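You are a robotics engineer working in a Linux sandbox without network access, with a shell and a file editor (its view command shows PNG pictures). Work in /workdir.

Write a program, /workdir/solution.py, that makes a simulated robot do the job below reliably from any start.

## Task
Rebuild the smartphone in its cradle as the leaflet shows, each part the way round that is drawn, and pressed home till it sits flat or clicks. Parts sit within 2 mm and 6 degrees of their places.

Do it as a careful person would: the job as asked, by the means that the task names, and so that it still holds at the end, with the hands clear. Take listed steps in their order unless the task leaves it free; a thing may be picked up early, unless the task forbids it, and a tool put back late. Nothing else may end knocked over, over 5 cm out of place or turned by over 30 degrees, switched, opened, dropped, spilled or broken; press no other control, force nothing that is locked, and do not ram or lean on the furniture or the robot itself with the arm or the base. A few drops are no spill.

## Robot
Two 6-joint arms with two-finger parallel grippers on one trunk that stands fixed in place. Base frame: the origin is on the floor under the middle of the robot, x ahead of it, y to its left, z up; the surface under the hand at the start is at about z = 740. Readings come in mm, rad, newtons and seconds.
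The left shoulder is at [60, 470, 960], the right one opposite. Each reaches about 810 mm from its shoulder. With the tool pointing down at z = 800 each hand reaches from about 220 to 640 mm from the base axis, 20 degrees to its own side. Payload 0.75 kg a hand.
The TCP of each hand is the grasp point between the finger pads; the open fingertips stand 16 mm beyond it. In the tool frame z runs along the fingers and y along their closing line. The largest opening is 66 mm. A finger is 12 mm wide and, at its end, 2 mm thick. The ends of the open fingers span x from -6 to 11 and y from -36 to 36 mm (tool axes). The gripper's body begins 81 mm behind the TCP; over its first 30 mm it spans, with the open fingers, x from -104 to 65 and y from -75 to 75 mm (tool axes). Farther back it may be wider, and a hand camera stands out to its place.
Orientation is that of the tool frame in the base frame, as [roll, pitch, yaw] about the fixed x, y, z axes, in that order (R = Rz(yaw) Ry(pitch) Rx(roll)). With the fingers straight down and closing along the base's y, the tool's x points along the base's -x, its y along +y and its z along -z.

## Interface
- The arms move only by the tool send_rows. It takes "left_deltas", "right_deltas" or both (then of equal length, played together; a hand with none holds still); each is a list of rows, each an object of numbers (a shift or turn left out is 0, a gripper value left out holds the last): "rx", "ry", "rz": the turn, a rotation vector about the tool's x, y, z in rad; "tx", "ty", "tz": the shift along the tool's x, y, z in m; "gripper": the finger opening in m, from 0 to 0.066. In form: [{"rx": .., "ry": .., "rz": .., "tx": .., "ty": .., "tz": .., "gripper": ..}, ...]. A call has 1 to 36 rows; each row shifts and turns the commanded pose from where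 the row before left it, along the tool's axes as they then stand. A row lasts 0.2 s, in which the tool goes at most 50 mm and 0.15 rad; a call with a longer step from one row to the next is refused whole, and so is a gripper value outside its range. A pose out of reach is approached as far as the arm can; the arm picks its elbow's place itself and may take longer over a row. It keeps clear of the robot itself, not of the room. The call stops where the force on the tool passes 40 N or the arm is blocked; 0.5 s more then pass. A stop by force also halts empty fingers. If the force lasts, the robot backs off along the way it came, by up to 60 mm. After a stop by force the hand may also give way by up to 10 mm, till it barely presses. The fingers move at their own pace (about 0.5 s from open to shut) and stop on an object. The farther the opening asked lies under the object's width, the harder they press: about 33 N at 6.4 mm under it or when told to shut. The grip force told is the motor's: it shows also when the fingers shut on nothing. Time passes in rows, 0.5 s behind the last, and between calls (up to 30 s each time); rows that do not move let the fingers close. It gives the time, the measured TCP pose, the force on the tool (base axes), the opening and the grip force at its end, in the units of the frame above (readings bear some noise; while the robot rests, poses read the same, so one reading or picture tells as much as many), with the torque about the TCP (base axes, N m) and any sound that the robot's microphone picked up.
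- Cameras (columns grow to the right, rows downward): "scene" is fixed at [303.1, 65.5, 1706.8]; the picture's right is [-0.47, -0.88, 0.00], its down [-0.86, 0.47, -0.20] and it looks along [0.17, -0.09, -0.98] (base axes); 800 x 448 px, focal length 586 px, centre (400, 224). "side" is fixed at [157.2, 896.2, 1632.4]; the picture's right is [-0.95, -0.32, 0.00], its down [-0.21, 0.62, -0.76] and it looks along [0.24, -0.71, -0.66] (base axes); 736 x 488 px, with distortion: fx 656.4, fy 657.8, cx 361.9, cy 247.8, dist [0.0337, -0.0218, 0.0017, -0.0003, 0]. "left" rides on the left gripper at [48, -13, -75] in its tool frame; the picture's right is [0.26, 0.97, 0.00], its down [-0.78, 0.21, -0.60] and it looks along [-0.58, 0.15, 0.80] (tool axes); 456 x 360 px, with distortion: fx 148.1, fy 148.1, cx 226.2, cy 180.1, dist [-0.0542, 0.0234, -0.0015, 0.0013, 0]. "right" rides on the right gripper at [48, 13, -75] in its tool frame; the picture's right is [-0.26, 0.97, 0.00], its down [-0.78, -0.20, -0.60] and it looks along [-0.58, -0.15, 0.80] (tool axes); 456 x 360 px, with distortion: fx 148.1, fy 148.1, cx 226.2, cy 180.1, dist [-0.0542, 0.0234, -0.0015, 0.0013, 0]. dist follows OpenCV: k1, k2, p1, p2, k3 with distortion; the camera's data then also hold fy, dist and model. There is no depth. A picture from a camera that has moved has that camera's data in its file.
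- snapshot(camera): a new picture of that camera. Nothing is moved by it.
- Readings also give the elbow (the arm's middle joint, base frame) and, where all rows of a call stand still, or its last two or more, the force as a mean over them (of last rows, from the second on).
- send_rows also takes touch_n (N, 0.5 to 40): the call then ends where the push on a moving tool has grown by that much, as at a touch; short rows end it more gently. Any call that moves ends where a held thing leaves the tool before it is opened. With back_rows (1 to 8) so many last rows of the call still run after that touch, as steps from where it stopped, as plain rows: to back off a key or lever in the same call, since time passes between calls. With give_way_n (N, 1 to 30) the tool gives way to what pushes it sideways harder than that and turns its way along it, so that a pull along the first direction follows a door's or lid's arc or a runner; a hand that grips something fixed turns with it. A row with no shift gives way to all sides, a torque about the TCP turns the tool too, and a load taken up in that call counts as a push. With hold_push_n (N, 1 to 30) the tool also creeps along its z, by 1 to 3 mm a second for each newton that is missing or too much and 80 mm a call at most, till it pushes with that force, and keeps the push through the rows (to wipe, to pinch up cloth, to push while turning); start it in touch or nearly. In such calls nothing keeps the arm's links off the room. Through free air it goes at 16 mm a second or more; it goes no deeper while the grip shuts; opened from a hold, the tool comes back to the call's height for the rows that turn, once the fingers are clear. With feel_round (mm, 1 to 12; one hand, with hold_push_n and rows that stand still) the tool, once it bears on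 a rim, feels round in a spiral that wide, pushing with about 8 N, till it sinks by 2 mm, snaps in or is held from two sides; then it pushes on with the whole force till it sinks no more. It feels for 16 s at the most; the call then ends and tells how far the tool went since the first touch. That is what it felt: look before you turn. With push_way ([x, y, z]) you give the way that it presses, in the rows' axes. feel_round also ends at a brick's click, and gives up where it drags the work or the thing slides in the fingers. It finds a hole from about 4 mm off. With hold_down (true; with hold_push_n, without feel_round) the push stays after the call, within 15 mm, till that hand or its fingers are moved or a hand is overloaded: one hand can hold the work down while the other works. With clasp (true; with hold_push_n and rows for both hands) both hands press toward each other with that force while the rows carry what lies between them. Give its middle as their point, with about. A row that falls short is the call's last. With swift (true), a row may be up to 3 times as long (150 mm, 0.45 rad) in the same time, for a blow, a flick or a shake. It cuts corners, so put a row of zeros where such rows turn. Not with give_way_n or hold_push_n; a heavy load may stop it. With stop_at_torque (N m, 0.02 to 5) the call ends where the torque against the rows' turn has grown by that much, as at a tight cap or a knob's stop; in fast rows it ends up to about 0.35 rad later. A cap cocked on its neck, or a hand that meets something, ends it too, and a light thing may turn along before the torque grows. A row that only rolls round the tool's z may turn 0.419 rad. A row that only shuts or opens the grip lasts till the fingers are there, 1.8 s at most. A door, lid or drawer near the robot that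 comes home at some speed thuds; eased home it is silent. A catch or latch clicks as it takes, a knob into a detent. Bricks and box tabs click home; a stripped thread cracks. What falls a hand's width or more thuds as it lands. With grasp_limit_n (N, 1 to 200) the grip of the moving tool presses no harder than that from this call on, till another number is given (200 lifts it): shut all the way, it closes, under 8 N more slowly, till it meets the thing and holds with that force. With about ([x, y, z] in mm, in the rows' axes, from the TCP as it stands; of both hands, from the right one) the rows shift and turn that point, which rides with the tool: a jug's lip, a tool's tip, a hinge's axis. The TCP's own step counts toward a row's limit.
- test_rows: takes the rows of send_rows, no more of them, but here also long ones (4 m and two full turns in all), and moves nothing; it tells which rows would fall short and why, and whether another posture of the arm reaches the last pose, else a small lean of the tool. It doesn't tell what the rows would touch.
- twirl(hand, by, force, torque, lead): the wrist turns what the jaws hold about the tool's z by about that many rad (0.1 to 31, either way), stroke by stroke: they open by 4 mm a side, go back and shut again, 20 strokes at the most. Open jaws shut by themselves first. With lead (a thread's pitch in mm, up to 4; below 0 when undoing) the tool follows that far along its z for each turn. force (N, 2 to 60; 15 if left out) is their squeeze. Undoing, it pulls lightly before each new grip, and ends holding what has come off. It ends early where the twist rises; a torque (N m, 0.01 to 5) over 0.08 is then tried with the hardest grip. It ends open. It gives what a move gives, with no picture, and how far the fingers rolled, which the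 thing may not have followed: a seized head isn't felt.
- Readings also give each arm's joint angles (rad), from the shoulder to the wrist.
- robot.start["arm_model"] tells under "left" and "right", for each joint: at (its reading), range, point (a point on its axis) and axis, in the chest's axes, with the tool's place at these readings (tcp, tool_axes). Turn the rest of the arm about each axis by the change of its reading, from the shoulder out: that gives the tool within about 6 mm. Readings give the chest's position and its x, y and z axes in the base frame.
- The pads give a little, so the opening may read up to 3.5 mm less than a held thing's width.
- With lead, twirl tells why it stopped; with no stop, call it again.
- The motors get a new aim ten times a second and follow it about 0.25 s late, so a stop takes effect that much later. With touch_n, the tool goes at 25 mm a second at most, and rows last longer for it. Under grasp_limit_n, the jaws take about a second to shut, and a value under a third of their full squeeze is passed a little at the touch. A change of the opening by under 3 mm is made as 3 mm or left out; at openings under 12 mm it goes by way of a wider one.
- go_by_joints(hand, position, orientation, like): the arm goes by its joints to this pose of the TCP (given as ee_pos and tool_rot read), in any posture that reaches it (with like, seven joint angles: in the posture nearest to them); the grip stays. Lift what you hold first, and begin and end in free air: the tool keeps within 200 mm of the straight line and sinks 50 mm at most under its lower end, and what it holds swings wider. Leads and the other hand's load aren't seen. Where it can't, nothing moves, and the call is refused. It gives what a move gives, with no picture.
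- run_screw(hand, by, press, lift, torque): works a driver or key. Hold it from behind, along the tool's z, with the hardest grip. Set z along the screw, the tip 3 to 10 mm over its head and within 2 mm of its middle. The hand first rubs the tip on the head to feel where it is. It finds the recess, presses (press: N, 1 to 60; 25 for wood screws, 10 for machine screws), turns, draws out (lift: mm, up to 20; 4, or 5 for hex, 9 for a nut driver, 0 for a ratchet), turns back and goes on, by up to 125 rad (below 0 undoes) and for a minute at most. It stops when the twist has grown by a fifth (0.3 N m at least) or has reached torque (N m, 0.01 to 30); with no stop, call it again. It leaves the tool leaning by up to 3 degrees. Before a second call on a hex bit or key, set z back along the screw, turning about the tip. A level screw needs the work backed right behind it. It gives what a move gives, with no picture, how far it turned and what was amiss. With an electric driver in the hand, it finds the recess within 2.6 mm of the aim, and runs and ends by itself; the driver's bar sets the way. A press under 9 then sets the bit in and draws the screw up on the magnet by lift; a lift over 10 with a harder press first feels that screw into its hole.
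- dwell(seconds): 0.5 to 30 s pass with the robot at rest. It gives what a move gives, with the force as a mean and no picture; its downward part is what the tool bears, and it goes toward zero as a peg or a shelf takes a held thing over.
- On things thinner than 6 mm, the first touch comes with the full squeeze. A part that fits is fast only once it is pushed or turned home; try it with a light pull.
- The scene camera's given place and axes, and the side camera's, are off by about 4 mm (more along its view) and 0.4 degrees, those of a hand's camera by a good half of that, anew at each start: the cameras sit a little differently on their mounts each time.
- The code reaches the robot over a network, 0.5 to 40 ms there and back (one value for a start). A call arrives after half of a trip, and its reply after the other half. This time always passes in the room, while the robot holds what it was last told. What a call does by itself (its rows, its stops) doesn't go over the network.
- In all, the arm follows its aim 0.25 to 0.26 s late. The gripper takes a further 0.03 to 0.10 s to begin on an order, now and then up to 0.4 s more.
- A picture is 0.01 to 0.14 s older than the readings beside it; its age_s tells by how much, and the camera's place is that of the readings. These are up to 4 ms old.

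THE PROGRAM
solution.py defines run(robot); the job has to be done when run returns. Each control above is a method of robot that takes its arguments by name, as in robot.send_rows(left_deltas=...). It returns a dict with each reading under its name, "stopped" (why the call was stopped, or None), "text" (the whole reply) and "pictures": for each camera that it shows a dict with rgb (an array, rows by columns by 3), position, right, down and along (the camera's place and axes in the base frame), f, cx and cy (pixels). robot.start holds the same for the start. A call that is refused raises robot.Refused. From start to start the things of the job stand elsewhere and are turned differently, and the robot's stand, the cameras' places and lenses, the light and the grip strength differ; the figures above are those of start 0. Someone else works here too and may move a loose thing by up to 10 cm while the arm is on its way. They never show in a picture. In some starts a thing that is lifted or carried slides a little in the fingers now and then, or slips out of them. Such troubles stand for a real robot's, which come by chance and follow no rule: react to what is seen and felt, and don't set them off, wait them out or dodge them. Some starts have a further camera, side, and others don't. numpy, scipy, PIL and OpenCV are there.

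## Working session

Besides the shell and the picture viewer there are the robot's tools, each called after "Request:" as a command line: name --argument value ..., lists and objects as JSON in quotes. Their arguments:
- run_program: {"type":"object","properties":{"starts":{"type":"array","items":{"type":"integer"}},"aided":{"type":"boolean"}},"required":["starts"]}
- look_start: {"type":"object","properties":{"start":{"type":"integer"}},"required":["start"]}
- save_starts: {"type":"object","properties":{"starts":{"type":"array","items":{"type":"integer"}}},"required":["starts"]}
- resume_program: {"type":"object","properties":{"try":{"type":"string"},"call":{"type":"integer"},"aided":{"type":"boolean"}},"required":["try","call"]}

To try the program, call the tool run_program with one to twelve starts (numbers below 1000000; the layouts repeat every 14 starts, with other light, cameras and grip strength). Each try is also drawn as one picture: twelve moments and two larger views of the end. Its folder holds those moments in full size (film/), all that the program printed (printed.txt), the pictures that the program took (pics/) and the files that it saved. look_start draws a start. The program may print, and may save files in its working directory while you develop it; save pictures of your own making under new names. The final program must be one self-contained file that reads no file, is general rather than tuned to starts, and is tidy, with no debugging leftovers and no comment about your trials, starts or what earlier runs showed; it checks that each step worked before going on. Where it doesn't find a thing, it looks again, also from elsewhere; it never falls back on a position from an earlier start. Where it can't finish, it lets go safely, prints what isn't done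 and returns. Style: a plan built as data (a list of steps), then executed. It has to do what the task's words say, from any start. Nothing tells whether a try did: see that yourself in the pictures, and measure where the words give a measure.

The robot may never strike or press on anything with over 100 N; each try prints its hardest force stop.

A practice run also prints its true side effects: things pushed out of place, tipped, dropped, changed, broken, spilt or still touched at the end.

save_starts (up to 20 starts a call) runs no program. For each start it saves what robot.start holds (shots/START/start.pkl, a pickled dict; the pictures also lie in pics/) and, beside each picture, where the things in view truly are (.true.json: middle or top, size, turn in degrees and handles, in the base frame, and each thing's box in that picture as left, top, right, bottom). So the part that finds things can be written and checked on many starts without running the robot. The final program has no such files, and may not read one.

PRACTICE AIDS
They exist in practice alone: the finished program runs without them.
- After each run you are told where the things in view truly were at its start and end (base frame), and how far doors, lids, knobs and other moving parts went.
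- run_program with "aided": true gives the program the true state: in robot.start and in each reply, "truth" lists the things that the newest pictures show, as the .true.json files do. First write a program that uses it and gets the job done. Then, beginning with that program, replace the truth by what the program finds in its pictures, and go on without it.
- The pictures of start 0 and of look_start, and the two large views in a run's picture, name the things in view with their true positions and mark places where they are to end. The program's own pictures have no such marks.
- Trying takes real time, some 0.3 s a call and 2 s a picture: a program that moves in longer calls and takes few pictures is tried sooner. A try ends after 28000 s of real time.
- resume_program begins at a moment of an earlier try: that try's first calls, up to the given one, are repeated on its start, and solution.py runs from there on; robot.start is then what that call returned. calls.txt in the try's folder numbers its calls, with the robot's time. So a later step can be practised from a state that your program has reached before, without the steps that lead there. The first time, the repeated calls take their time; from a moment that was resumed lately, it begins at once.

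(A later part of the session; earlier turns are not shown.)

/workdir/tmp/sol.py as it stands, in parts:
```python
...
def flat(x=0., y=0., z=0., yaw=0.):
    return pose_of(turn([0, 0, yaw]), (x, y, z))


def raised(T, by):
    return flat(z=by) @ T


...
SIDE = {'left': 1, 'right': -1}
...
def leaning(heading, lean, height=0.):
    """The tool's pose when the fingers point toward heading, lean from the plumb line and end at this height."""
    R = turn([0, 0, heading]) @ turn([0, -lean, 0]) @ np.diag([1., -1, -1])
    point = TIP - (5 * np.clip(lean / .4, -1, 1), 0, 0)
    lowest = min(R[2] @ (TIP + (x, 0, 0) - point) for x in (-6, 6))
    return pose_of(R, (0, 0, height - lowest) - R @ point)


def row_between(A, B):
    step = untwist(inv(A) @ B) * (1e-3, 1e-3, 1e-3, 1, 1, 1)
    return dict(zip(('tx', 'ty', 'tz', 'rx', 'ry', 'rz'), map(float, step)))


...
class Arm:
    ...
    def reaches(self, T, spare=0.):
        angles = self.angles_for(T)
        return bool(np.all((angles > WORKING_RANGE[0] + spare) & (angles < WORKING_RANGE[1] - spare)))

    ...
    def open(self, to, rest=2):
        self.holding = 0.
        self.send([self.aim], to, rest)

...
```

```bash
cd /workdir; cat src/b_models.py src/e_sight.py
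```

```text
# ------------------------------------------------------------------------------------------------ things

TABLE_Z, MAT_HEIGHT, STAND_HEIGHT = 740., 6., 7.
PLAY = .37
SIGNS = list(product((-1, 1), repeat=2))

# size: length, width, height.  host, seat: what takes the part, and where.  mat, stand: where it is laid out.
# bite: height of the fingertips over its underside.  period: the turn in degrees after which it looks the same.
# hover: the height over its seat at which it is let go, or None if it has to be drawn in between its brackets.
Part = namedtuple('Part', 'size host seat mat stand bite period hover clicks')
FRAME, BOARD, BACK = 'screen frame', 'main board', 'back cover'
PARTS = {
    FRAME: Part((136, 60, 4.4), 'cradle', (0, 0, 11.85), 'wide mat', (52, -45), .6, 360, .3, False),
    'earpiece': Part((10, 18, 4.5), FRAME, (55.8, -17.5, 4.4), 'module mat', (85, -62), 1.5, 180, None, False),
    'wide camera': Part((12, 12, 6), FRAME, (54.8, 3, 4.4), 'module mat', (85, 0), 3, 90, 3., True),
    'main camera': Part((14, 14, 7), FRAME, (53.8, 19.5, 4.4), 'module mat', (85, 62), 3.8, 90, 3., True),
    'vibration unit': Part((16, 11, 5), FRAME, (-51.6, -21.2, 4.4), 'module mat', (30, -62), 1.7, 180, None, False),
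    'loudspeaker': Part((18, 22, 5), FRAME, (-51.6, 15.6, 4.4), 'module mat', (30, 62), 1.7, 180, None, False),
    'charging socket': Part((18, 14, 5), FRAME, (-51.6, -5.55, 4.4), 'module mat', (30, 0), 2.3, 360, 3., True),
    BOARD: Part((24, 53, 2), FRAME, (31.6, 0, 4.4), 'wide mat', (-85, -45), .4, 360, None, False),
    'card reader': Part((14, 17, 2.9), BOARD, (0, -14.2, 2), 'module mat', (-25, -35), .3, 180, 3., True),
    'chip shield': Part((18, 24, 2.9), BOARD, (0, 11.5, 2), 'module mat', (-25, 35), .3, 180, 3., True),
    'battery': Part((56, 53, 4.5), FRAME, (-11.5, 0, 4.4), 'wide mat', (-85, 45), 1.2, 360, None, False),
    'speaker cover': Part((18, 55, 1.5), FRAME, (-51.6, 0, 9.7), 'module mat', (-82, -45), -1.3, 180, 2.4, True),
    'board cover': Part((24, 55, 1.5), FRAME, (31.6, 0, 9.7), 'module mat', (-82, 45), -1.3, 180, 2.4, True),
    BACK: Part((136, 60, 9), FRAME, (0, 0, 4.4), None, None, 4., 360, 2.6, True),
}
MATS = {'module mat': (230, 190), 'wide mat': (260, 190)}

UNKNOWN, SHADOWY = '?', 'nest'
PAINTS = dict(
    table=(106, 134, 147), mat=(185, 182, 165), stand=(120, 117, 103), finger=(34, 33, 31), plate=(62, 64, 66),
    nest=(180, 178, 160), screw=(190, 190, 185), ochre=(170, 134, 35),
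    yellow=(205, 165, 52), black=(30, 30, 30), metal=(142, 144, 140), pocket=(114, 116, 114), brass=(188, 153, 65),
    charcoal=(56, 56, 54), ring=(176, 176, 170), lens=(35, 35, 35), iris=(54, 66, 118), red=(172, 68, 53),
    slot=(58, 48, 45), cone=(90, 92, 90), blue=(60, 93, 150), tin=(188, 188, 180), chip=(48, 50, 54),
    white=(220, 216, 198), silver=(203, 202, 194), orange=(155, 83, 40), copper=(178, 113, 62), dot=(80, 58, 40),
    gold=(215, 188, 82), green=(55, 107, 70), clip=(120, 135, 115), grey=(128, 130, 128), band=(205, 168, 45),
    print=(115, 115, 112), teal=(55, 138, 126), island=(62, 64, 62))


def rect(length, width, x=0., y=0., radius=0.):
    arc = np.linspace(0, np.pi / 2, 4 if radius > 1.6 else 2) if radius else [0.]
    return np.array([(x + a * (length / 2 - radius) + radius * np.cos(t + i * np.pi / 2),
                      y + b * (width / 2 - radius) + radius * np.sin(t + i * np.pi / 2))
                     for i, (a, b) in enumerate([(1, 1), (-1, 1), (-1, -1), (1, -1)]) for t in arc])


def disc(diameter, x=0., y=0.):
    t = np.arange(14) * np.pi / 7
    return np.c_[x + .508 * diameter * np.cos(t), y + .508 * diameter * np.sin(t)]


def arrow(tail, tip, half_width):
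    return np.array([(tip, 0), (tail, half_width), (tail, -half_width)], float)


def at_height(outline, z):
    return np.c_[outline, np.full(len(outline), float(z))]


def decals(z, *marks):
    return [(at_height(outline, z + .01 * (i + 1)), paint) for i, (outline, paint) in enumerate(marks)]


def prism(outline, bottom, top, paint, top_outline=None):
    """The faces of an upright body; its sides are painted by the way they face, as they catch the light differently."""
    low, high = at_height(outline, bottom), at_height(outline if top_outline is None else top_outline, top)
    faces = [(high, paint)]
    for i in range(-1, len(low) - 1):
        out = np.cross(low[i + 1] - low[i], high[i] - low[i])
        way = int(np.round(np.arctan2(out[1], out[0]) / (np.pi / 2) + .01)) % 4
        faces.append((np.array([low[i], low[i + 1], high[i + 1], high[i]]), f'{paint}|{way}'))
    return faces


def hull(points, paint):
    shell = ConvexHull(points)
    rings = [(points[corners], plane[:3]) for corners, plane in zip(shell.simplices, shell.equations)]
    return [(r if np.cross(r[1] - r[0], r[2] - r[0]) @ out > 0 else r[::-1], paint) for r, out in rings]


def brackets(name, paint, height):
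    """The four corner pieces that hold a part on its host."""
    (length, width, _), (x, y, z) = PARTS[name].size, PARTS[name].seat
    a, b = length / 2 + PLAY, width / 2 + PLAY
    return [face for i, j in SIGNS
            for outline in (rect(4, 1, x + i * (a - 1), y + j * (b + .5)), rect(1, 4, x + i * (a + .5), y + j * (b - 1)))
            for face in prism(outline, z, z + height, paint)]


class Shape:
    """Flat convex faces, each a ring of corners with a paint."""

    def __init__(self, faces):
        self.paints = [paint for _, paint in faces]
        self.corners = np.vstack([ring for ring, _ in faces])
        self.first = np.cumsum([0] + [len(ring) for ring, _ in faces])
        self.next = np.arange(len(self.corners)) + 1
        self.next[self.first[1:] - 1] = self.first[:-1]
        normals = np.add.reduceat(np.cross(self.corners, self.corners[self.next]), self.first[:-1])
        self.normals = normals / np.maximum(np.linalg.norm(normals, axis=1), 1e-9)[:, None]


def part_shape(name, paint, *marks, radius=0., proud=.35, more=()):
    length, width, height = PARTS[name].size
    return Shape(prism(rect(length, width, radius=radius), 0, height, paint) + decals(height + proud, *marks) + list(more))


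def frame_shape():
    held = [name for name, part in PARTS.items() if part.host == FRAME and 'cover' not in name]
    pockets = [(rect(*np.subtract(PARTS[name].size[:2], 2), *PARTS[name].seat[:2]), 'pocket') for name in held]
    outline = rect(136, 59.6, radius=6)
    return Shape(prism(outline, 0, 2.6, 'chip')[1:] + prism(outline, 2.6, 4.4, 'metal')
                 + decals(4.4, *pockets) + decals(4.6, (arrow(-10, 10.2, 13), 'yellow'))
                 + [face for name in held for face in brackets(name, 'black', 1.5)]
                 + [face for i in (-1, 1) for face in prism(rect(1.07, 23.6, i * 65.4), 4.4, 6.6, 'black')])


def cradle_shape():
    faces = prism(rect(175.3, 99.35, radius=4.8), -5.5, 0, 'plate')
    faces += decals(0, (arrow(-14.1, 16, 18), 'ochre'), (arrow(72, 86.4, 10.3), 'ochre'))
    for i in (-1, 1):
        faces += prism(rect(29.5, 70.5, i * 58.6), 0, 11.85, 'nest')
    for i, j in SIGNS:
        faces += decals(1.35, (disc(7.1, i * 80.6, j * 42.75), 'screw'), (disc(3.1, i * 80.6, j * 42.75), 'plate'))
        for guide in (rect(3.4, 18, i * 70.1, j * 21.4), rect(21.1, 3.4, i * 61.25, j * 32.1)):
            faces += prism(guide, 11.85, 15.2, 'nest')
    return Shape(faces)


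def mat_shape(mat):
    stands = [rect(.6 * part.size[0], .6 * part.size[1], *part.stand) for part in PARTS.values() if part.mat == mat]
    return Shape(prism(rect(*MATS[mat], radius=7.5), -MAT_HEIGHT, 0, 'mat')
                 + [face for outline in stands for face in prism(outline, 0, STAND_HEIGHT, 'stand')])


def finger_shape(opening):
    """The fingers in the tool's axes; only their ends are drawn, what lies behind them just hides the view."""
    end = np.array([(8.4, .1, 16.6), (-1.5, .1, 16.6), (8.4, 1.5, 16.6), (-1.5, 1.5, 16.6),
                    (15.7, 2.8, -15), (-11.55, 2.8, -15), (15.9, 12.95, -15), (-7.55, 12.95, -15)])
    root = np.array([(15.5, 2.5, -14), (-13, 2.5, -14), (15.5, 13, -14), (-10, 13, -14), (24, 4.5, -44), (24, 24, -44),
                     (27, 5.5, -54), (27, 25, -54), (-28, 6, -55), (-28, 25, -55), (24, 6, -72), (24, 26, -72),
                     (-28, 7, -72), (-28, 26, -72)])
    return Shape([face for side in (-1, 1) for points, paint in ((end, 'finger'), (root, UNKNOWN))
                  for face in hull((points + (0, opening / 2, 0)) * (1, side, 1), paint)])


SHAPES = {name: part_shape(name, *paints, **options) for name, paints, options in [
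    ('main camera', ['brass', (disc(11.2), 'ring'), (disc(9.3), 'lens'), (disc(4.2), 'iris')], dict(proud=.45)),
    ('wide camera', ['charcoal', (disc(9.8), 'ring'), (disc(7.8), 'lens'), (disc(3.7), 'iris')], {}),
    ('earpiece', ['red', (rect(3.7, 12.7, radius=1.2), 'slot')], {}),
    ('loudspeaker', ['charcoal', (rect(12.3, 16.4, radius=2.5), 'ring'), (rect(8, 12, radius=2), 'cone')], {}),
    ('charging socket', ['blue', (rect(8.2, 9.2, -4.5), 'tin'), (rect(3.8, 3.8, 4.65, 3), 'chip'),
                         (rect(1.2, 2.4, 5.6, -3.5), 'tin'), (rect(1.2, 2.4, 3.1, -3.5), 'tin')], {}),
    ('vibration unit', ['silver', (rect(10.7, 5.7), 'orange')], {}),
    ('chip shield', ['copper', *[(disc(1.5, x, y), 'dot') for x in (-4, 4) for y in (-7, 0, 7)]], {}),
    ('card reader', ['white', (rect(8, 10, radius=1), 'gold'), (rect(8, .4), 'dot')], {}),
    ('board cover', ['grey', (rect(1.65, 18, 6, -14), 'gold'), (rect(1.65, 18, -6, 14), 'gold')], dict(radius=1)),
    ('speaker cover', ['charcoal', (rect(1.65, 18, 4.5, -14), 'gold'), (rect(1.65, 18, -4.5, 14), 'gold')], dict(radius=1)),
    (BOARD, ['green', (rect(8.8, 8.8, 1, 14.9), 'chip'), (rect(5.8, 4.8, 3, 4.9), 'chip'),
                    (rect(2.2, 1.2, -3.9, 7.9), 'white'), (rect(1.2, 2.2, -3.9, 4.9), 'white'),
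                    *[(rect(1.8, 3, x, y), 'gold') for x in (-3.5, 0, 3.5) for y in (-16.1, -11.6)]],
     dict(proud=0, more=brackets('chip shield', 'clip', 1.2) + brackets('card reader', 'black', 1.2))),
    ('battery', ['charcoal', (rect(9.45, 51.4, 22.2), 'band'), (rect(7, 27, 8.2, 8), UNKNOWN), (rect(2.6, 42.5, -.7, -.3), 'print'),
                 *[(rect(1.5, 21.7 + end, -7.3 - 2.9 * i, (21.7 - end) / 2), 'print') for i, end in enumerate((16, 22, 21, 15, 15, 19))]],
     dict(proud=.1)),
    (BACK, ['teal', (rect(16.8, 32.3, 53.9, 11.5, radius=4), 'island'), (disc(12.2, 54, 19.6), 'ring'),
                    (disc(9.6, 54, 19.6), 'lens'), (disc(10.4, 54, 3), 'ring'), (disc(8.3, 54, 3), 'lens'),
                    (rect(7, 30, -42.5), UNKNOWN)], dict(radius=6, proud=.5)),
]}
SHAPES.update({FRAME: frame_shape(), 'cradle': cradle_shape(), **{mat: mat_shape(mat) for mat in MATS}})
TABLE = Shape(decals(TABLE_Z, (rect(450, 1100, 530), 'table')))
# ------------------------------------------------------------------------------------------------ sight

WORK_DEPTH = 690.


def tones(colours):
    """Colours in terms in which a change of the light is a mere shift."""
    bright = np.maximum(colours[..., :1], 0)
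    return np.concatenate([.5 * np.log((bright + 30) / 200), 2 * colours[..., 1:] / (bright + 50)], -1)


class Sight:
    """Measures and finds things in the pictures of the hand cameras."""

    def __init__(self, robot, belief):
        self.robot, self.belief = robot, belief

    def bodies(self, names, seen_from=None):
        return [(SHAPES[name], self.belief.pose(name, seen_from)) for name in names]

    def others(self, but):
        return [name for name in self.belief.local if name in SHAPES and name not in but]

    def fingers(self, arm):
        return finger_shape(arm.opening), self.belief.pose(arm.tool, arm.camera)

    def picture(self, arm):
        taken = self.robot.snapshot(camera=arm.hand)['pictures'][arm.hand]
        log_picture(self, arm, taken)  #D
        return Picture(taken, arm.blur)

    def match(self, arm, picture, name, without=()):
        """Fits a thing, with what lies on it, to a picture."""
        T, J = self.belief.locate(name, arm.camera)
        prior = J @ self.belief.cov @ J.T + np.diag(np.square(spread(.06, .1, .001, .001)))
        names = [] if name == arm.tool else self.belief.family(name, without)
        still = self.bodies(self.others(names), arm.camera) + [(TABLE, self.belief.pose(None, arm.camera))]
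        moving, still = (self.bodies(names, arm.camera), still + [self.fingers(arm)]) if names else ([self.fingers(arm)], still)
        size = np.abs(moving[0][0].corners[:, :2]).max()
        doubt = np.sqrt(np.diag(prior) @ np.square([1, 1, .3, .3 * size, .3 * size, size])) * picture.focal[0] / np.linalg.norm(T[:3, 3])
        steps = [step for step, limit in ((6, 6), (3, 2.5), (1.7, 1)) if doubt > limit and size > 6 * step] + [1, 1]
        shift, information, template = align(picture, moving, still, T, prior, steps)
        return template, (J, prior, shift, information)

    def accept(self, arm, name, template, finding):
        likeness, support = template.likeness(), template.support()
        log_match(arm, name, template, finding, likeness, support)  #D
        if likeness < .62 or support < (.45 if name in PARTS else .3):
            return False
        self.belief.learn(*finding)
        if likeness > .8:
            arm.blur = float(np.sqrt(np.clip(arm.blur ** 2 + template.softer, .3, 2.5)))
        return True

    def see(self, arm, picture, name, without=()):
        """Tells whether a thing shows where it is believed to be, and takes in its exact pose if so."""
        return self.accept(arm, name, *self.match(arm, picture, name, without))

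    def tell_ends_apart(self, arm, picture, name):
        """Takes a part to lie the other way round if the picture is more like that."""
        def rating(pose):
            self.belief.local[name] = pose
            template = self.match(arm, picture, name)[0]
            return template.likeness() + template.support()

        pose = self.belief.local[name]
        turned = pose @ flat(yaw=np.pi)
        note('   ends', name, '%.2f %.2f' % (rating(pose), rating(turned)), level=2)  #D
        if rating(turned) > rating(pose) + .05:
            self.belief.put(name, self.belief.parent[name], turned, spread(3, 1.5, .05, .1))

    def relief(self, x, y, half, pitch, but):
        """A function that gives the height of the known things under points, for a square around (x, y)."""
        bodies = [(TABLE, np.eye(4))] + self.bodies(self.others(but))
        heights = from_above(bodies, x, y, half, pitch)[2]

        def height_under(points):
            cells = np.clip(np.round((np.asarray(points)[..., :2] - (x, y)) / pitch).astype(int) + len(heights) // 2, 0, len(heights) - 1)
            return heights[cells[..., 1], cells[..., 0]]
        return height_under

    def candidates(self, arm, picture, name, centre, radius, yaws, count):
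        """Level poses around centre at which the picture is more like the thing's top view than like the known things."""
        family = self.belief.family(name)
        bodies, camera = self.bodies(family, name), self.belief.pose(arm.camera)
        corners = np.vstack([apply(T, shape.corners) for shape, T in bodies])
        extent, plane = np.hypot(*corners[:, :2].T).max(), centre[2] + .6 * corners[:, 2].max()
        pitch = max(extent / 45, .8 * (camera[2, 3] - plane) / picture.focal[0])
        half = extent + 6 * pitch
        paints, known, _ = from_above([(TABLE, np.eye(4))] + self.bodies(self.others(family)), *centre[:2], radius + half, pitch)
        steps = (np.arange(len(known)) - len(known) // 2) * pitch
        x, y = np.meshgrid(steps + centre[0], steps + centre[1])
        points = apply(inv(camera), np.c_[x.ravel(), y.ravel(), np.full(x.size, plane)])
        colours, inside = picture.sample(points, 1)
        hidden = grow(raster([self.fingers(arm)], -2, -2, .02, 200, 200)[0] > 0, 2)
        cells = np.clip(np.round((points[:, :2] / np.maximum(points[:, 2:], 1) + 2) / .02), 0, 199).astype(int)
        inside = (inside & ~hidden[cells[:, 1], cells[:, 0]]).reshape(x.shape) & (paints != UNKNOWN)[known] & (x < WORK_DEPTH)
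        image, behind = tones(colours).reshape(*x.shape, 3), tones(np.array([colour_of(paint) for paint in paints]))[known]
        for limit in (.18, .12, .08):
            plain = inside & np.isin(paints, ('table', 'mat'))[known] & (np.linalg.norm((image - behind)[..., 1:], axis=2) < limit)
            image -= np.median((image - behind)[plain], axis=0) if plain.any() else 0

        def misfit(tone):
            return np.float32(np.minimum(np.square(image - tone).sum(2) / .08, 1) * inside)

        def mean_under(layer, mask, weights=1):
            return cv2.matchTemplate(np.float32(layer), np.float32(mask * weights / mask.sum()), cv2.TM_CCORR)

        strange, scores = misfit(behind), []
        gains = {paint: strange - misfit(tones(colour_of(paint))) for shape, _ in bodies for paint in set(shape.paints) & set(PAINTS)}
        for yaw in yaws:
            paints, pattern, _ = from_above([(shape, flat(yaw=yaw) @ T) for shape, T in bodies], 0, 0, half, pitch)
            body = (paints != UNKNOWN)[pattern]
            core, ring = ~grow(~body, 1), grow(body, 5) & ~grow(body, 3)
            drawn = smooth(np.float32(tones(np.array([colour_of(paint) for paint in paints]))[pattern]), .7)
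            drawn -= drawn[core].mean(0)
            colours = sum(mean_under(gains[paint], body, pattern == number) for number, paint in enumerate(paints) if paint in gains)
            common = sum(mean_under(image[..., i], core, drawn[..., i]) for i in range(3))
            variance = mean_under(np.square(image).sum(2), core) - sum(mean_under(image[..., i], core) ** 2 for i in range(3))
            markings = 2 * common / (variance + np.square(drawn[core]).sum(1).mean() + .001) * mean_under(inside, core) ** 3
            scores.append(colours + markings - .7 * mean_under(np.where(inside, strange, .3), ring))
        scores, found = np.array(scores), []
        for _ in range(count):
            which, row, column = np.unravel_index(scores.argmax(), scores.shape)
            found.append(flat(*(centre[:2] + (np.array([column, row]) - scores.shape[1] // 2) * pitch), centre[2], yaws[which]))
            note('     rough %.3f' % scores.max(), found[-1][:2, 3], np.degrees(yaws[which]).round(), level=3)  #D
            for layer, yaw in zip(scores, yaws):
                if np.cos(yaw - yaws[which]) > .7 or len(found) > 2:
                    cv2.circle(layer, (column, row), 8, -9, -1)
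        return found

    def search(self, arm, picture, name, centre, radius, yaws, sigma):
        """Looks for a thing around a point; takes in the best match, or else leaves the belief as it is."""
        belief, loose = self.belief, name in PARTS
        before = dict(belief.local), dict(belief.parent), belief.cov.copy()
        poses = self.candidates(arm, picture, name, np.array(centre, float), radius, yaws, 8)
        if loose:
            poses = self.resting(arm, name, poses, centre, radius)
        results = []
        for pose in poses:
            belief.put(name, None, pose, sigma)
            template, finding = self.match(arm, picture, name)
            results.append((template.likeness() + template.support(), pose, template, finding))
            note('   candidate', name, pose[:3, 3], np.degrees(yaw_of(pose)).round(), '%.2f %.2f' % (template.likeness(), template.support()), level=2)  #D
            if results[-1][0] > 1.5:
                break
        if results:
            _, pose, template, finding = max(results, key=lambda result: result[0])
            belief.put(name, None, pose, sigma)
            if template.support() > .45 and self.accept(arm, name, template, finding):
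                belief.loosen(name, sigma / 2)
                self.see(arm, picture, name)
                return True
        belief.local, belief.parent, belief.cov = before
        return False

    def resting(self, arm, name, poses, centre, radius):
        """Moves poses along the line of sight onto what lies under them, and leaves out those that other parts take up."""
        (length, width, height), eye = PARTS[name].size, self.belief.pose(arm.camera)[:3, 3]
        height_under = self.relief(*centre[:2], radius + 100, 2, self.belief.family(name))
        kept = []
        for pose in poses:
            z = np.median(height_under(apply(pose, at_height(np.vstack([rect(length * s, width * s) for s in (.1, .3, .5)]), 0))))
            x, y, _ = eye + (pose[:3, 3] - eye) * (eye[2] - z - .6 * height) / (eye[2] - pose[2, 3] - .6 * height)
            taken = [other for other in self.others([name, FRAME, BOARD]) if other in PARTS
                     and np.hypot(*(self.belief.pose(other)[:2, 3] - (x, y))) < 7]
            if z > TABLE_Z - 5 and not taken:
                kept.append(flat(x, y, z, yaw_of(pose)))
        return kept
```

```bash
cd /workdir; cat src/c_match.py; cat src/z_debug.py; cat build.py; cat dev/edit.py
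```

```text
# ------------------------------------------------------------------------------------------------ matching

RGB_TO_YCC = np.array([[.299, .587, .114], [-.169, -.331, .5], [.5, -.419, -.081]], np.float32) * 1.7
HUE_WEIGHTS = np.float32([1, 2, 2])


def colour_of(paint):
    name, _, side = paint.partition('|')
    return RGB_TO_YCC @ np.array(PAINTS.get(name, (0, 0, 0)), np.float32) * (.72 if side else 1)


def smooth(image, sigma):
    return cv2.GaussianBlur(image, (0, 0), sigma)


def grow(mask, by):
    return cv2.dilate(mask.astype(np.uint8), cv2.getStructuringElement(cv2.MORPH_ELLIPSE, (2 * by + 1,) * 2)) > 0


def raster(bodies, x0, y0, pitch, width, height):
    """Draws (shape, pose in the camera) pairs on a grid of the plane z = 1.

    Returns each pixel's face number, its inverse depth, and the paint and body number of each face."""
    xs = (x0 + pitch * np.arange(width)).astype(np.float32)
    ys = (y0 + pitch * np.arange(height)).astype(np.float32)
    near, face = np.zeros((height, width), np.float32), np.zeros((height, width), np.int16)
    drawn = [(UNKNOWN, -1)]
    for body, (shape, T) in enumerate(bodies):
        corners, normals, first = apply(T, shape.corners), shape.normals @ T[:3, :3].T, shape.first[:-1]
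        offsets = np.sum(normals * corners[first], 1)
        cells = (corners[:, :2] / np.maximum(corners[:, 2:], 1e-3) - (x0, y0)) / pitch
        low = np.clip(np.ceil(np.minimum.reduceat(cells, first)), 0, (width, height)).astype(int)
        high = np.clip(np.floor(np.maximum.reduceat(cells, first)) + 1, 0, (width, height)).astype(int)
        behind = np.minimum.reduceat(corners[:, 2], first) < 1
        low[behind], high[behind] = 0, (width, height)
        edges = np.cross(corners[shape.next], corners)
        edges[np.abs(edges[:, 0]) < 1e-9, 0] = 1e-9
        slope, start, is_left = -edges[:, 1:2] / edges[:, :1], -edges[:, 2:] / edges[:, :1], edges[:, :1] > 0
        planes = (normals / np.minimum(offsets, -1e-3)[:, None]).astype(np.float32)
        facing = (offsets < -1e-3) & (high > low).all(1) & (np.maximum.reduceat(corners[:, 2], first) > 1)
        for f in np.flatnonzero(facing):
            ring = slice(shape.first[f], shape.first[f + 1])
            box = slice(low[f, 1], high[f, 1]), slice(low[f, 0], high[f, 0])
            x, y = xs[box[1]], ys[box[0]]
            cut = slope[ring] * y + start[ring]
            left = np.where(is_left[ring], cut, -1e9).max(0).astype(np.float32)[:, None]
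            right = np.where(is_left[ring], 1e9, cut).min(0).astype(np.float32)[:, None]
            nearness = (planes[f, 1] * y + planes[f, 2])[:, None] + planes[f, 0] * x
            front = (x >= left) & (x <= right) & (nearness > near[box])
            np.copyto(near[box], nearness, where=front)
            np.copyto(face[box], len(drawn), where=front)
            drawn.append((shape.paints[f], body))
    return face, near, drawn


def from_above(bodies, x, y, half, pitch):
    """The paints, and each pixel's paint number and height, in a square around (x, y); columns run along x, rows along y."""
    size, distance, level = 2 * int(half / pitch) + 1, 15000., apply(bodies[0][1], bodies[0][0].corners[0])[2]
    view, corner = inv(pose_of(np.diag([1., -1, -1]), (x, y, level + distance))), -(size // 2) * pitch / distance
    face, near, drawn = raster([(shape, view @ T) for shape, T in bodies], corner, corner, pitch / distance, size, size)
    paints, numbers = np.unique([paint.partition('|')[0] for paint, _ in drawn], return_inverse=True)
    return paints, numbers[face[::-1]], level + distance - 1 / np.maximum(near[::-1], .5 / distance)


class Picture:
    def __init__(self, taken, blur=.7):
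        self.image = taken['rgb'].astype(np.float32) @ RGB_TO_YCC.T
        self.focal = np.array([taken['f'], taken.get('fy', taken['f'])])
        self.centre = np.array([taken['cx'], taken['cy']])
        self.size = np.array(self.image.shape[1::-1])
        self.distortion = taken.get('dist', (0, 0, 0, 0, 0))
        U, _, V = np.linalg.svd(np.array([taken['right'], taken['down'], taken['along']], float).T)
        self.pose = pose_of(U @ V, taken['position'])
        self.blur, self.levels = blur, {}

    def sample(self, points, step):
        """The colours at which points in the camera's axes show, smoothed for a step in pixels, and which are in view."""
        if step not in self.levels:
            self.levels[step] = smooth(self.image, .8 * np.sqrt(step * step - 1)) if step > 1 else self.image
        x, y = (points[:, :2] / np.maximum(points[:, 2:], 1)).T
        k1, k2, p1, p2, _ = self.distortion
        r2 = np.minimum(x * x + y * y, 6)
        gain = 1 + r2 * (k1 + k2 * r2)
        u = self.focal[0] * (x * gain + 2 * p1 * x * y + p2 * (r2 + 2 * x * x)) + self.centre[0]
        v = self.focal[1] * (y * gain + p1 * (r2 + 2 * y * y) + 2 * p2 * x * y) + self.centre[1]
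        inside = (u > 1) & (u < self.size[0] - 2) & (v > 1) & (v < self.size[1] - 2)
        u, v = (np.resize(a.astype(np.float32), (len(points) // 256 + 1, 256)) for a in (u, v))
        colours = cv2.remap(self.levels[step], u, v, cv2.INTER_CUBIC, borderMode=cv2.BORDER_REPLICATE)
        return colours.reshape(-1, 3)[:len(points)], inside


class Template:
    """The models as the camera should see them, kept for a band of pixels along the edges of the moving ones."""

    def __init__(self, picture, moving, still, step):
        self.picture, self.step, self.empty = picture, step, True
        self.pitch = pitch = step / picture.focal[0]
        corners = np.vstack([apply(T, shape.corners) for shape, T in moving])
        seen = corners[:, :2] / np.maximum(corners[:, 2:], 5)
        self.low = low = np.maximum(seen.min(0) - 6 * pitch, -picture.centre / picture.focal)
        high = np.minimum(seen.max(0) + 6 * pitch, (picture.size - picture.centre) / picture.focal)
        width, height = np.ceil((high - low) / pitch).astype(int)
        self.size = height, width
        if min(self.size) < 8:
            return
        fine, blur = (3, picture.blur) if step == 1 else (2, .8)
        face, near, drawn = raster(moving + still, *(low - pitch * (fine - 1) / (2 * fine)), pitch / fine, width * fine, height * fine)
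        drawn = [(UNKNOWN if step == 1 and paint.startswith(SHADOWY) else paint, body) for paint, body in drawn]
        paints = [UNKNOWN] + sorted({paint for paint, _ in drawn} - {UNKNOWN})
        label = np.array([paints.index(paint) for paint, _ in drawn], np.uint8)[face]
        mine = np.array([0 <= body < len(moving) for _, body in drawn])[face]

        def pooled(mask):
            return cv2.resize(mask.view(np.uint8) * 255, (width, height), interpolation=cv2.INTER_AREA) > 0

        square, reach = np.ones((3, 3), np.uint8), int(1.5 + 1.5 * blur)
        own = cv2.dilate(near * mine, square)
        edges = pooled((cv2.dilate(label, square) != cv2.erode(label, square)) & (own > 0))
        known = ~grow(pooled((label == 0) | ~mine & (own > 0) & (near > own * 1.012)), reach)
        known[[0, 1, -2, -1]] = known[:, [0, 1, -2, -1]] = False
        band = grow(edges, reach + 2) & known
        self.at, self.core = np.nonzero(band), grow(edges, reach)[band]
        if self.core.sum() < 20:
            return
        self.empty, count = False, len(self.core)
        own, mine = (layer[fine // 2::fine, fine // 2::fine] for layer in (own, mine))
        self.label, self.palette = label[fine // 2::fine, fine // 2::fine], np.array([colour_of(p) for p in paints])  #D
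        self.mine = mine[band]
        nearness = np.where(mine, cv2.dilate(own, square), cv2.dilate(own, np.ones((2 * reach + 5,) * 2, np.uint8)))[band]
        self.points = np.c_[low[0] + pitch * self.at[1], low[1] + pitch * self.at[0], np.ones(count)] / np.maximum(nearness, 1e-4)[:, None]
        slot = np.full(self.size, -1)
        slot[band] = np.arange(count)
        beside = (slot[self.at[0] + dy, self.at[1] + dx] for dy, dx in ((0, 1), (0, -1), (1, 0), (-1, 0)))
        self.beside = [np.where(other < 0, slot[band], other) for other in beside]
        shares, colours = [], []
        self.kept = []  #D
        for number, box in enumerate(ndimage.find_objects(label), 1):
            if box is None:
                continue
            y, x = (slice(max(b.start // fine - reach - 2, 0), min(b.stop // fine + reach + 3, n)) for b, n in zip(box, self.size))
            rows = slot[y, x]
            if rows.max() >= 0:
                patch = (label[y.start * fine:y.stop * fine, x.start * fine:x.stop * fine] == number).astype(np.float32)
                patch = smooth(cv2.resize(patch, rows.shape[::-1], interpolation=cv2.INTER_AREA), blur)
                shares.append(np.zeros((2, count), np.float32))
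                shares[-1][:, rows[rows >= 0]] = patch[rows >= 0], (smooth(patch, .9) if step == 1 else patch)[rows >= 0]
                colours.append(colour_of(paints[number]))
                self.kept.append(paints[number])  #D
        self.bright_share, self.hue_share = np.stack(shares, 2)
        self.colours = self.nominal = np.array(colours)
        self.trust = np.ones(count, np.float32)

    def painted(self, colours):
        return np.hstack([self.bright_share @ colours[:, :1], self.hue_share @ colours[:, 1:]])

    def gradients(self, values):
        east, west, south, north = (values[other] for other in self.beside)
        return (east - west) / 2, (south - north) / 2, east + west + south + north - 4 * values

    def around(self, values, sigma):
        sheet = np.zeros(self.size + values.shape[1:], np.float32)
        sheet[self.at] = values
        box = (int(2.4 * sigma) | 1,) * 2
        return (smooth(sheet, sigma) if sigma < 2 else cv2.blur(cv2.blur(sheet, box), box))[self.at]

    def explain(self, shift, freedom):
        """What is left of the picture once light and paints are fitted, with the moving bodies shifted."""
        image, self.inside = self.picture.sample(apply(shift, self.points), self.step)
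        weight = self.inside * (self.trust + .02)
        sums = self.around(np.c_[weight * image[:, 0], weight * (self.bright_share @ self.colours[:, 0])], 5) + 1e-2
        shade = sums[:, 0] / sums[:, 1]
        level = (weight @ image[:, 0] + 1) / (weight @ (self.bright_share @ self.nominal[:, 0]) + 1)
        image /= (np.clip(shade * (weight.sum() + 1e-6) / (weight @ shade + 1e-6), .3, 3) * level)[:, None]
        if freedom:
            ridge, fitted = 1.5 / freedom, []
            for share, channels in ((self.bright_share, slice(0, 1)), (self.hue_share, slice(1, 3))):
                weighted = (share * weight[:, None]).T
                fitted.append(np.linalg.solve(weighted @ share + ridge * np.eye(len(weighted)),
                                              weighted @ image[:, channels] + ridge * self.nominal[:, channels]))
            self.colours = np.hstack(fitted).astype(np.float32)
        self.image, self.model = image, self.painted(self.colours)
        return image - self.model

    def normal_equations(self, shift, anchor, freedom, scale):
        """Least squares for a further shift, counted in the axes of anchor."""
        rest = self.explain(shift, freedom)
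        gx, gy, bend = self.gradients(self.model)
        slope = (gx * gx + gy * gy).sum(1)
        use = self.core & self.inside & (slope > 12)
        bend = bend[:, 0] * use
        self.softer = float((self.trust * bend) @ rest[:, 0] / ((self.trust * bend) @ bend + 1e3))
        rest[:, 0] -= self.softer * bend
        local = self.around(np.c_[(rest * rest).sum(1), slope], .8)
        self.trust = (1 / (1 + local[:, 0] / (3 * scale ** 2 + .5 * local[:, 1]))).astype(np.float32)
        points, weight, gx, gy, rest = self.points[use], self.trust[use] / (1 + slope[use] / 2500), gx[use], gy[use], rest[use]
        flows = []
        for axis in (0, 1):
            way = np.zeros_like(points)
            way[:, axis], way[:, 2] = 1, -points[:, axis] / points[:, 2]
            way /= self.pitch * points[:, 2:]
            flows.append(np.hstack([way @ anchor[:3, :3], np.cross(points - anchor[:3, 3], way) @ anchor[:3, :3]]))
        U, V = flows
        self.last = use, weight, U, V, gx, gy, rest  #D
        xx, xy, yy = ((weight * (a * b).sum(1))[:, None] for a, b in ((gx, gx), (gx, gy), (gy, gy)))
        noise = 8 * max(weight @ (rest * rest).sum(1) / (weight.sum() + 1e-6), 30)
        return ((U.T @ (xx * U + xy * V) + V.T @ (xy * U + yy * V)) / noise,
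                -(U.T @ (weight * (gx * rest).sum(1)) + V.T @ (weight * (gy * rest).sum(1))) / noise)

    def likeness(self):
        """How well the fine structure of the picture goes with that of the model, from -1 to 1."""
        if self.empty:
            return 0.
        inside = self.inside[:, None].astype(np.float32)
        weight = self.around(inside[:, 0], 2.5)[:, None] + 1e-3
        a, b = ((layer - self.around(layer * inside, 2.5) / weight) * inside * self.core[:, None] * HUE_WEIGHTS
                for layer in (self.image, self.painted(.2 * self.nominal + .8 * self.colours)))
        return float((a * b).sum() / np.sqrt((a * a).sum() * (b * b).sum() + 1e-6))

    def support(self):
        """The share of the model's edges that the picture shows too, in the colours they should have."""
        if self.empty:
            return 0.
        seen, drawn = (np.hstack(self.gradients(layer * HUE_WEIGHTS)[:2]) for layer in (self.image, self.painted(self.nominal)))
        power = (drawn * drawn).sum(1)
        weight = self.core * self.inside * power / (power + 60)
        return float(weight @ (2 * (seen * drawn).sum(1) / ((seen * seen).sum(1) + power + 1e-3)) / (weight.sum() + 5))


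def align(picture, moving, still, anchor, prior, steps):
    """Shifts the moving bodies, as one, till they match the picture; all poses are in the camera's axes.

    Returns the shift in the axes of anchor, the information that the picture gives on it, and the last template."""
    stiffness, shift, information = np.linalg.inv(prior), np.eye(4), np.zeros((6, 6))
    for step in steps:
        now, further = anchor @ shift, np.eye(4)
        template = Template(picture, [(shape, now @ inv(anchor) @ T) for shape, T in moving], still, step)
        for i in range(0 if template.empty else 9):
            freedom, scale = (1 if i else .05, 8) if step == 1 else (.03 * (i > 2), 16)
            information, pull = template.normal_equations(now @ further @ inv(now), now, freedom, scale)
            change = np.linalg.solve(information + stiffness, pull - stiffness @ untwist(shift @ further))
            further = further @ twist(change)
            if i > 1 and change @ information @ change < .1:
                break
        shift = shift @ further
    return untwist(shift), information, template
# ---- development harness
import traceback, io
LOG, PANELS, VERBOSE, TRACE = [], [], 1, open('trace.txt', 'w') if os.path.basename(os.getcwd()) not in ('workdir', 'src') else io.StringIO()
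def note(*a, level=1):
    print(*a, file=TRACE, flush=True)
    if level <= VERBOSE: print(*a)
def log_picture(sight, arm, taken):
    b = sight.belief
    LOG.append(dict(tag=str(arm.time), cam=arm.hand, pic=taken, read=arm.reply, opening=arm.opening, blur=arm.blur, parents=dict(b.parent),
                    poses={n: b.pose(n, arm.camera) for n in b.local}, world=b.pose(arm.camera)))
    note(f'  picture {len(LOG) - 1} t={arm.time}', level=2)
def panel(tpl, scale):
    if tpl.empty: return np.zeros((20, 60, 3), np.uint8)
    B = np.linalg.inv(RGB_TO_YCC).T; h, w = tpl.size
    x, y = np.meshgrid(tpl.low[0] + tpl.pitch * np.arange(w), tpl.low[1] + tpl.pitch * np.arange(h))
    raw = tpl.picture.sample(np.c_[x.ravel(), y.ravel(), np.ones(h * w)] * 100, 1)[0].reshape(h, w, 3) @ B
    mod = tpl.palette[tpl.label] @ B; mod[tpl.at] = tpl.model @ B
    return np.hstack([cv2.resize(np.clip(a, 0, 255).astype(np.uint8)[::-1, ::-1, ::-1], None, fx=scale, fy=scale, interpolation=cv2.INTER_CUBIC) for a in (raw, mod)])
def log_match(arm, name, tpl, finding, likeness, support):
    import dbg
    J, prior, shift, information = finding
    note(f'   see {arm.hand[0]} {name:15s} like {likeness:.2f} sup {support:.2f} shift', shift[:3], (shift[3:] * 1e3).round(), 'chi %.1f' % np.sqrt(shift @ np.linalg.solve(prior, shift)), 'blur %.2f' % arm.blur,
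         level=1 if likeness < .6 or support < .35 else 2)
    if name in PARTS and (max(tpl.size) < 130 or name in ('back cover',) or likeness < .6) or likeness < .6:
        PANELS.append(dbg.label(panel(tpl, 1 if max(tpl.size) > 130 else 2), f'{len(LOG) - 1} {name[:6]} {likeness:.2f} {support:.2f}'))
class Counted:
    def __init__(self, robot, count=0): self._robot, self.count, self.start, self.Refused, self.truth = robot, count, robot.start, robot.Refused, None
    def __getattr__(self, name):
        def call(**k):
            self.count += 1
            r = getattr(self._robot, name)(**k)
            if r.get('truth'): self.truth = r['truth']
            return r
        return call
def checkpoint(job, tag):
    robot = job.robot
    state = dict(belief=vars(job.belief), arms=[{k: v for k, v in vars(a).items() if k not in ('robot', 'belief')} for a in job.arms],
                 job={k: v for k, v in vars(job).items() if k not in ('robot', 'belief', 'arms', 'sight')}, count=robot.count)
    pickle.dump(state, open(f'ck_{robot.count}.pkl', 'wb'))
    told = ''
    for t in robot.truth or []:
        if t['name'].replace('flat ', '').startswith(tag.partition(' ')[2]): told = f"truth {t['centre']} yaw {t['yaw']} tilt {t['tilt']} {t['foot_top_z']}"
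    note('CK', robot.count, tag, 't=%.0f' % max(a.time for a in job.arms), told, level=1 if tag.startswith(('held', 'placed')) else 0)
    if tag == STOP: raise KeyboardInterrupt
def restore(robot, path):
    state = pickle.load(open(path, 'rb'))
    job = Job.__new__(Job); job.robot = Counted(robot, state['count']); job.belief = Belief(); vars(job.belief).update(state['belief']); vars(job).update(state['job'])
    job.arms = []
    for d in state['arms']:
        a = Arm.__new__(Arm); vars(a).update(d, robot=job.robot, belief=job.belief); job.arms.append(a)
    job.sight = Sight(job.robot, job.belief)
    return job
def experiment(job):
    for job.step in range(getattr(job, 'step', 0), len(PLAN)):
        action, *names = PLAN[job.step]
        if action is Job.survey and 'module mat' in job.belief.local: continue
        action(job, *names)
        if action is Job.survey:
            for n in ('cradle', *MATS, 'back cover'): note(n, untwist(job.belief.pose(n)) * (1, 1, 1, 57.3, 57.3, 57.3), level=1)
            checkpoint(job, 'survey')
    job.withdraw()
    note('FINISHED', level=-1)
RESUME = STOP = None
def run(robot):
    import dbg
    t0 = time.process_time()
    job = restore(robot, RESUME) if RESUME else Job(Counted(robot))
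    try: experiment(job)
    except KeyboardInterrupt: pass
    except Exception: note(traceback.format_exc()[-700:], level=-1)
    finally:
        pickle.dump(LOG, open('log.pkl', 'wb'))
        for i in range(0, len(PANELS), 40): cv2.imwrite(f'fits{i // 40}.png', dbg.sheet(PANELS[i:i + 40]))
        note('END calls', job.robot.count, 'pictures', len(LOG), 'cpu %.0f' % (time.process_time() - t0), level=-1)
"""python3 build.py [debug] [resume=runs/X/ck_N.pkl] [stop='done battery'] [exp=file] [v=1] [out=solution.py]"""
import sys,glob,re
args=dict(a.partition('=')[::2] for a in sys.argv[1:])
files=sorted(glob.glob('/workdir/src/[a-y]_*.py'))
text='\n\n'.join(open(f).read() for f in files)
if 'debug' in args:
    text+='\n\n'+open('/workdir/src/z_debug.py').read()
    if 'resume' in args: text+=f"\nRESUME={('/workdir/'+args['resume'])!r}\n"
    if 'stop' in args: text+=f"\nSTOP={args['stop']!r}\n"
    if 'v' in args: text+=f"\nVERBOSE={args['v']}\n"
    if 'exp' in args: text+='\n'+open(args['exp']).read()
else:
    text=''.join(l for l in text.splitlines(True) if not l.rstrip().endswith('#D'))
    text=re.sub(r'\n\n\n(?=    )','\n\n',text)
open(args.get('out','/workdir/solution.py'),'w').write(text)
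compile(text,'solution','exec')
def sub(path, old, new):
    path = '/workdir/src/' + path
    s = open(path).read()
    assert s.count(old) == 1, (path, old, s.count(old))
    open(path, 'w').write(s.replace(old, new))
def between(path, first, last, new):
    path = '/workdir/src/' + path
    s = open(path).read()
    a = s.index(first); b = s.index(last, a) if last else len(s)
    open(path, 'w').write(s[:a] + new + s[b:])
```

```bash
cd /workdir; grep -n "out of reach" runs/049_start38/trace.txt | head -8; grep -n -E "LEG|FOUND|CK|checkpoint" runs/049_start38/trace.txt | head -30; ls runs/049_start38 | head -40
```

```text
355:NEWS 215.7 ["left hand out of reach, approached as far as the arm can: row 4 (row 4: the arm would meet the robot's body; short by 17.0 mm and 0.017 rad)"]
361:NEWS 216.8 ["left hand out of reach, approached as far as the arm can: row 2 (row 2: the arm would meet the robot's body; short by 16.0 mm and 0.017 rad)"]
363:NEWS 217.7 ["left hand out of reach, approached as far as the arm can: row 2 (row 2: the arm would meet the robot's body; short by 34.0 mm and 0.017 rad)"]
365:NEWS 218.6 ["left hand out of reach, approached as far as the arm can: row 2 (row 2: the arm would meet the robot's body; short by 32.0 mm and 0.017 rad)"]
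371:NEWS 220.6 ["left hand out of reach, approached as far as the arm can: row 2 (row 2: the arm would meet the robot's body; short by 33.0 mm and 0.035 rad)"]
373:NEWS 221.5 ["left hand out of reach, approached as far as the arm can: row 2 (row 2: the arm would meet the robot's body; short by 35.0 mm and 0.035 rad)"]
375:NEWS 222.4 ["left hand out of reach, approached as far as the arm can: row 2 (row 2: the arm would meet the robot's body; short by 35.0 mm and 0.035 rad)"]
377:NEWS 223.4 ["left hand out of reach, approached as far as the arm can: row 2 (row 2: the arm would meet the robot's body; short by 35.0 mm and 0.052 rad)"]
45:FOUND back cover [529.69 351.48 740.83  -2.28  -0.68 167.68]
65:CK 10 survey t=25 truth [485.0, 232.0, 746.0] yaw -69.0 tilt 0 [740.0, 753.0]
66:LEG screen frame left cost 0.0 heading 0 lean 28 tilt [0. 0.]
106:CK 23 held screen frame t=48 truth [550.0, 206.0, 783.0] yaw -69.0 tilt 1 [780.0, 787.0]
139:CK 42 placed screen frame t=74 truth [540.0, 45.0, 761.0] yaw -90.0 tilt 0 [758.0, 765.0]
140:CK 42 done screen frame t=74 truth [540.0, 45.0, 761.0] yaw -90.0 tilt 0 [758.0, 765.0]
141:LEG earpiece right cost 9.1 heading 0 lean 28 to [400.  20.   0.]
156:CK 52 held earpiece t=90 truth [535.0, -189.0, 783.0] yaw -98.0 tilt 0 [780.0, 785.0]
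165:LEG earpiece left cost 3.0 heading 0 lean 28 tilt [0. 0.]
181:CK 69 held earpiece t=118 truth [395.0, 19.0, 766.0] yaw -91.0 tilt 0 [764.0, 768.0]
225:CK 92 placed earpiece t=151 truth [595.0, 28.0, 764.0] yaw -90.0 tilt 0 [762.0, 767.0]
226:CK 92 done earpiece t=151 truth [595.0, 28.0, 764.0] yaw -90.0 tilt 0 [762.0, 767.0]
227:LEG wide camera right cost 9.6 heading 0 lean 28 to [400.  20.   0.]
247:CK 107 held wide camera t=176 truth [546.0, -127.0, 783.0] yaw -98.0 tilt 0 [780.0, 786.0]
256:LEG wide camera left cost 3.5 heading 0 lean 36 tilt [0. 0.]
353:FOUND wide camera [340.94  82.83 741.34  -0.34  -0.43   2.35]
354:LEG wide camera left cost 4.5 heading 0 lean 36 tilt [0. 0.]
404:LEG wide camera left cost 6.0 heading 0 lean 36 tilt [0. 0.]
454:LEG wide camera left cost 7.5 heading 0 lean 36 tilt [0. 0.]
504:LEG wide camera left cost 9.0 heading 0 lean 36 tilt [0. 0.]
554:LEG wide camera left cost 10.5 heading 0 lean 36 tilt [0. 0.]
604:LEG wide camera left cost 12.0 heading 0 lean 36 tilt [0. 0.]
654:LEG wide camera left cost 11.5 heading 2 lean 35 tilt [0. 0.]
704:LEG wide camera left cost 13.0 heading 4 lean 34 tilt [0. 0.]
754:LEG wide camera left cost 14.5 heading 3 lean 34 tilt [0. 0.]
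804:LEG wide camera left cost 16.0 heading 3 lean 34 tilt [0. 0.]
854:LEG wide camera left cost 20.4 heading 0 lean 28 tilt [0. 6.]
904:LEG wide camera left cost 21.9 heading 0 lean 28 tilt [0. 6.]
954:LEG wide camera left cost 23.4 heading 0 lean 28 tilt [0. 6.]
1003:LEG wide camera left cost 24.9 heading 0 lean 28 tilt [0. 6.]
calls.txt
ck_10.pkl
ck_107.pkl
ck_23.pkl
ck_42.pkl
ck_52.pkl
ck_69.pkl
ck_92.pkl
film
film.png
fits0.png
fits1.png
log.pkl
pics
printed.txt
solution.py
trace.txt
```

```bash
cd /workdir; cat > tmp/x_body.py <<'EOF'
def experiment(job):
    out = []
    for arm in job.arms[:1]:
        s = SIDE[arm.hand]
        for y in (-60, 0, 80, 160, 240):
            for heading, lean in ((0, 36), (0, 28), (0, 20), (0, 10), (0, 44), (-90, 28), (-45, 28), (45, 28), (90, 20), (-90, 10), (180, 10)):
                poses = [flat(x, y * s, 742) @ leaning(np.radians(heading * s), np.radians(lean)) for x in range(420, 280, -8)]
                ok = [arm.reaches(T, -.04) for T in poses]
                poses = [T for T, k in zip(poses, ok) if k]
                if len(poses) < 3: continue
                chain = [arm.read, raised(poses[0], 120)] + poses
                r = job.robot.test_rows(**{arm.hand + '_deltas': [row_between(A, B) for A, B in zip(chain, chain[1:])]})
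                out.append((arm.hand, y, heading, lean, poses, r['text']))
    pickle.dump(out, open('body.pkl', 'wb'))
    for o in out[:3]: print(o[:4], o[5][:600])
EOF
python3 build.py debug exp=tmp/x_body.py v=0
```

```text
(no output)
```

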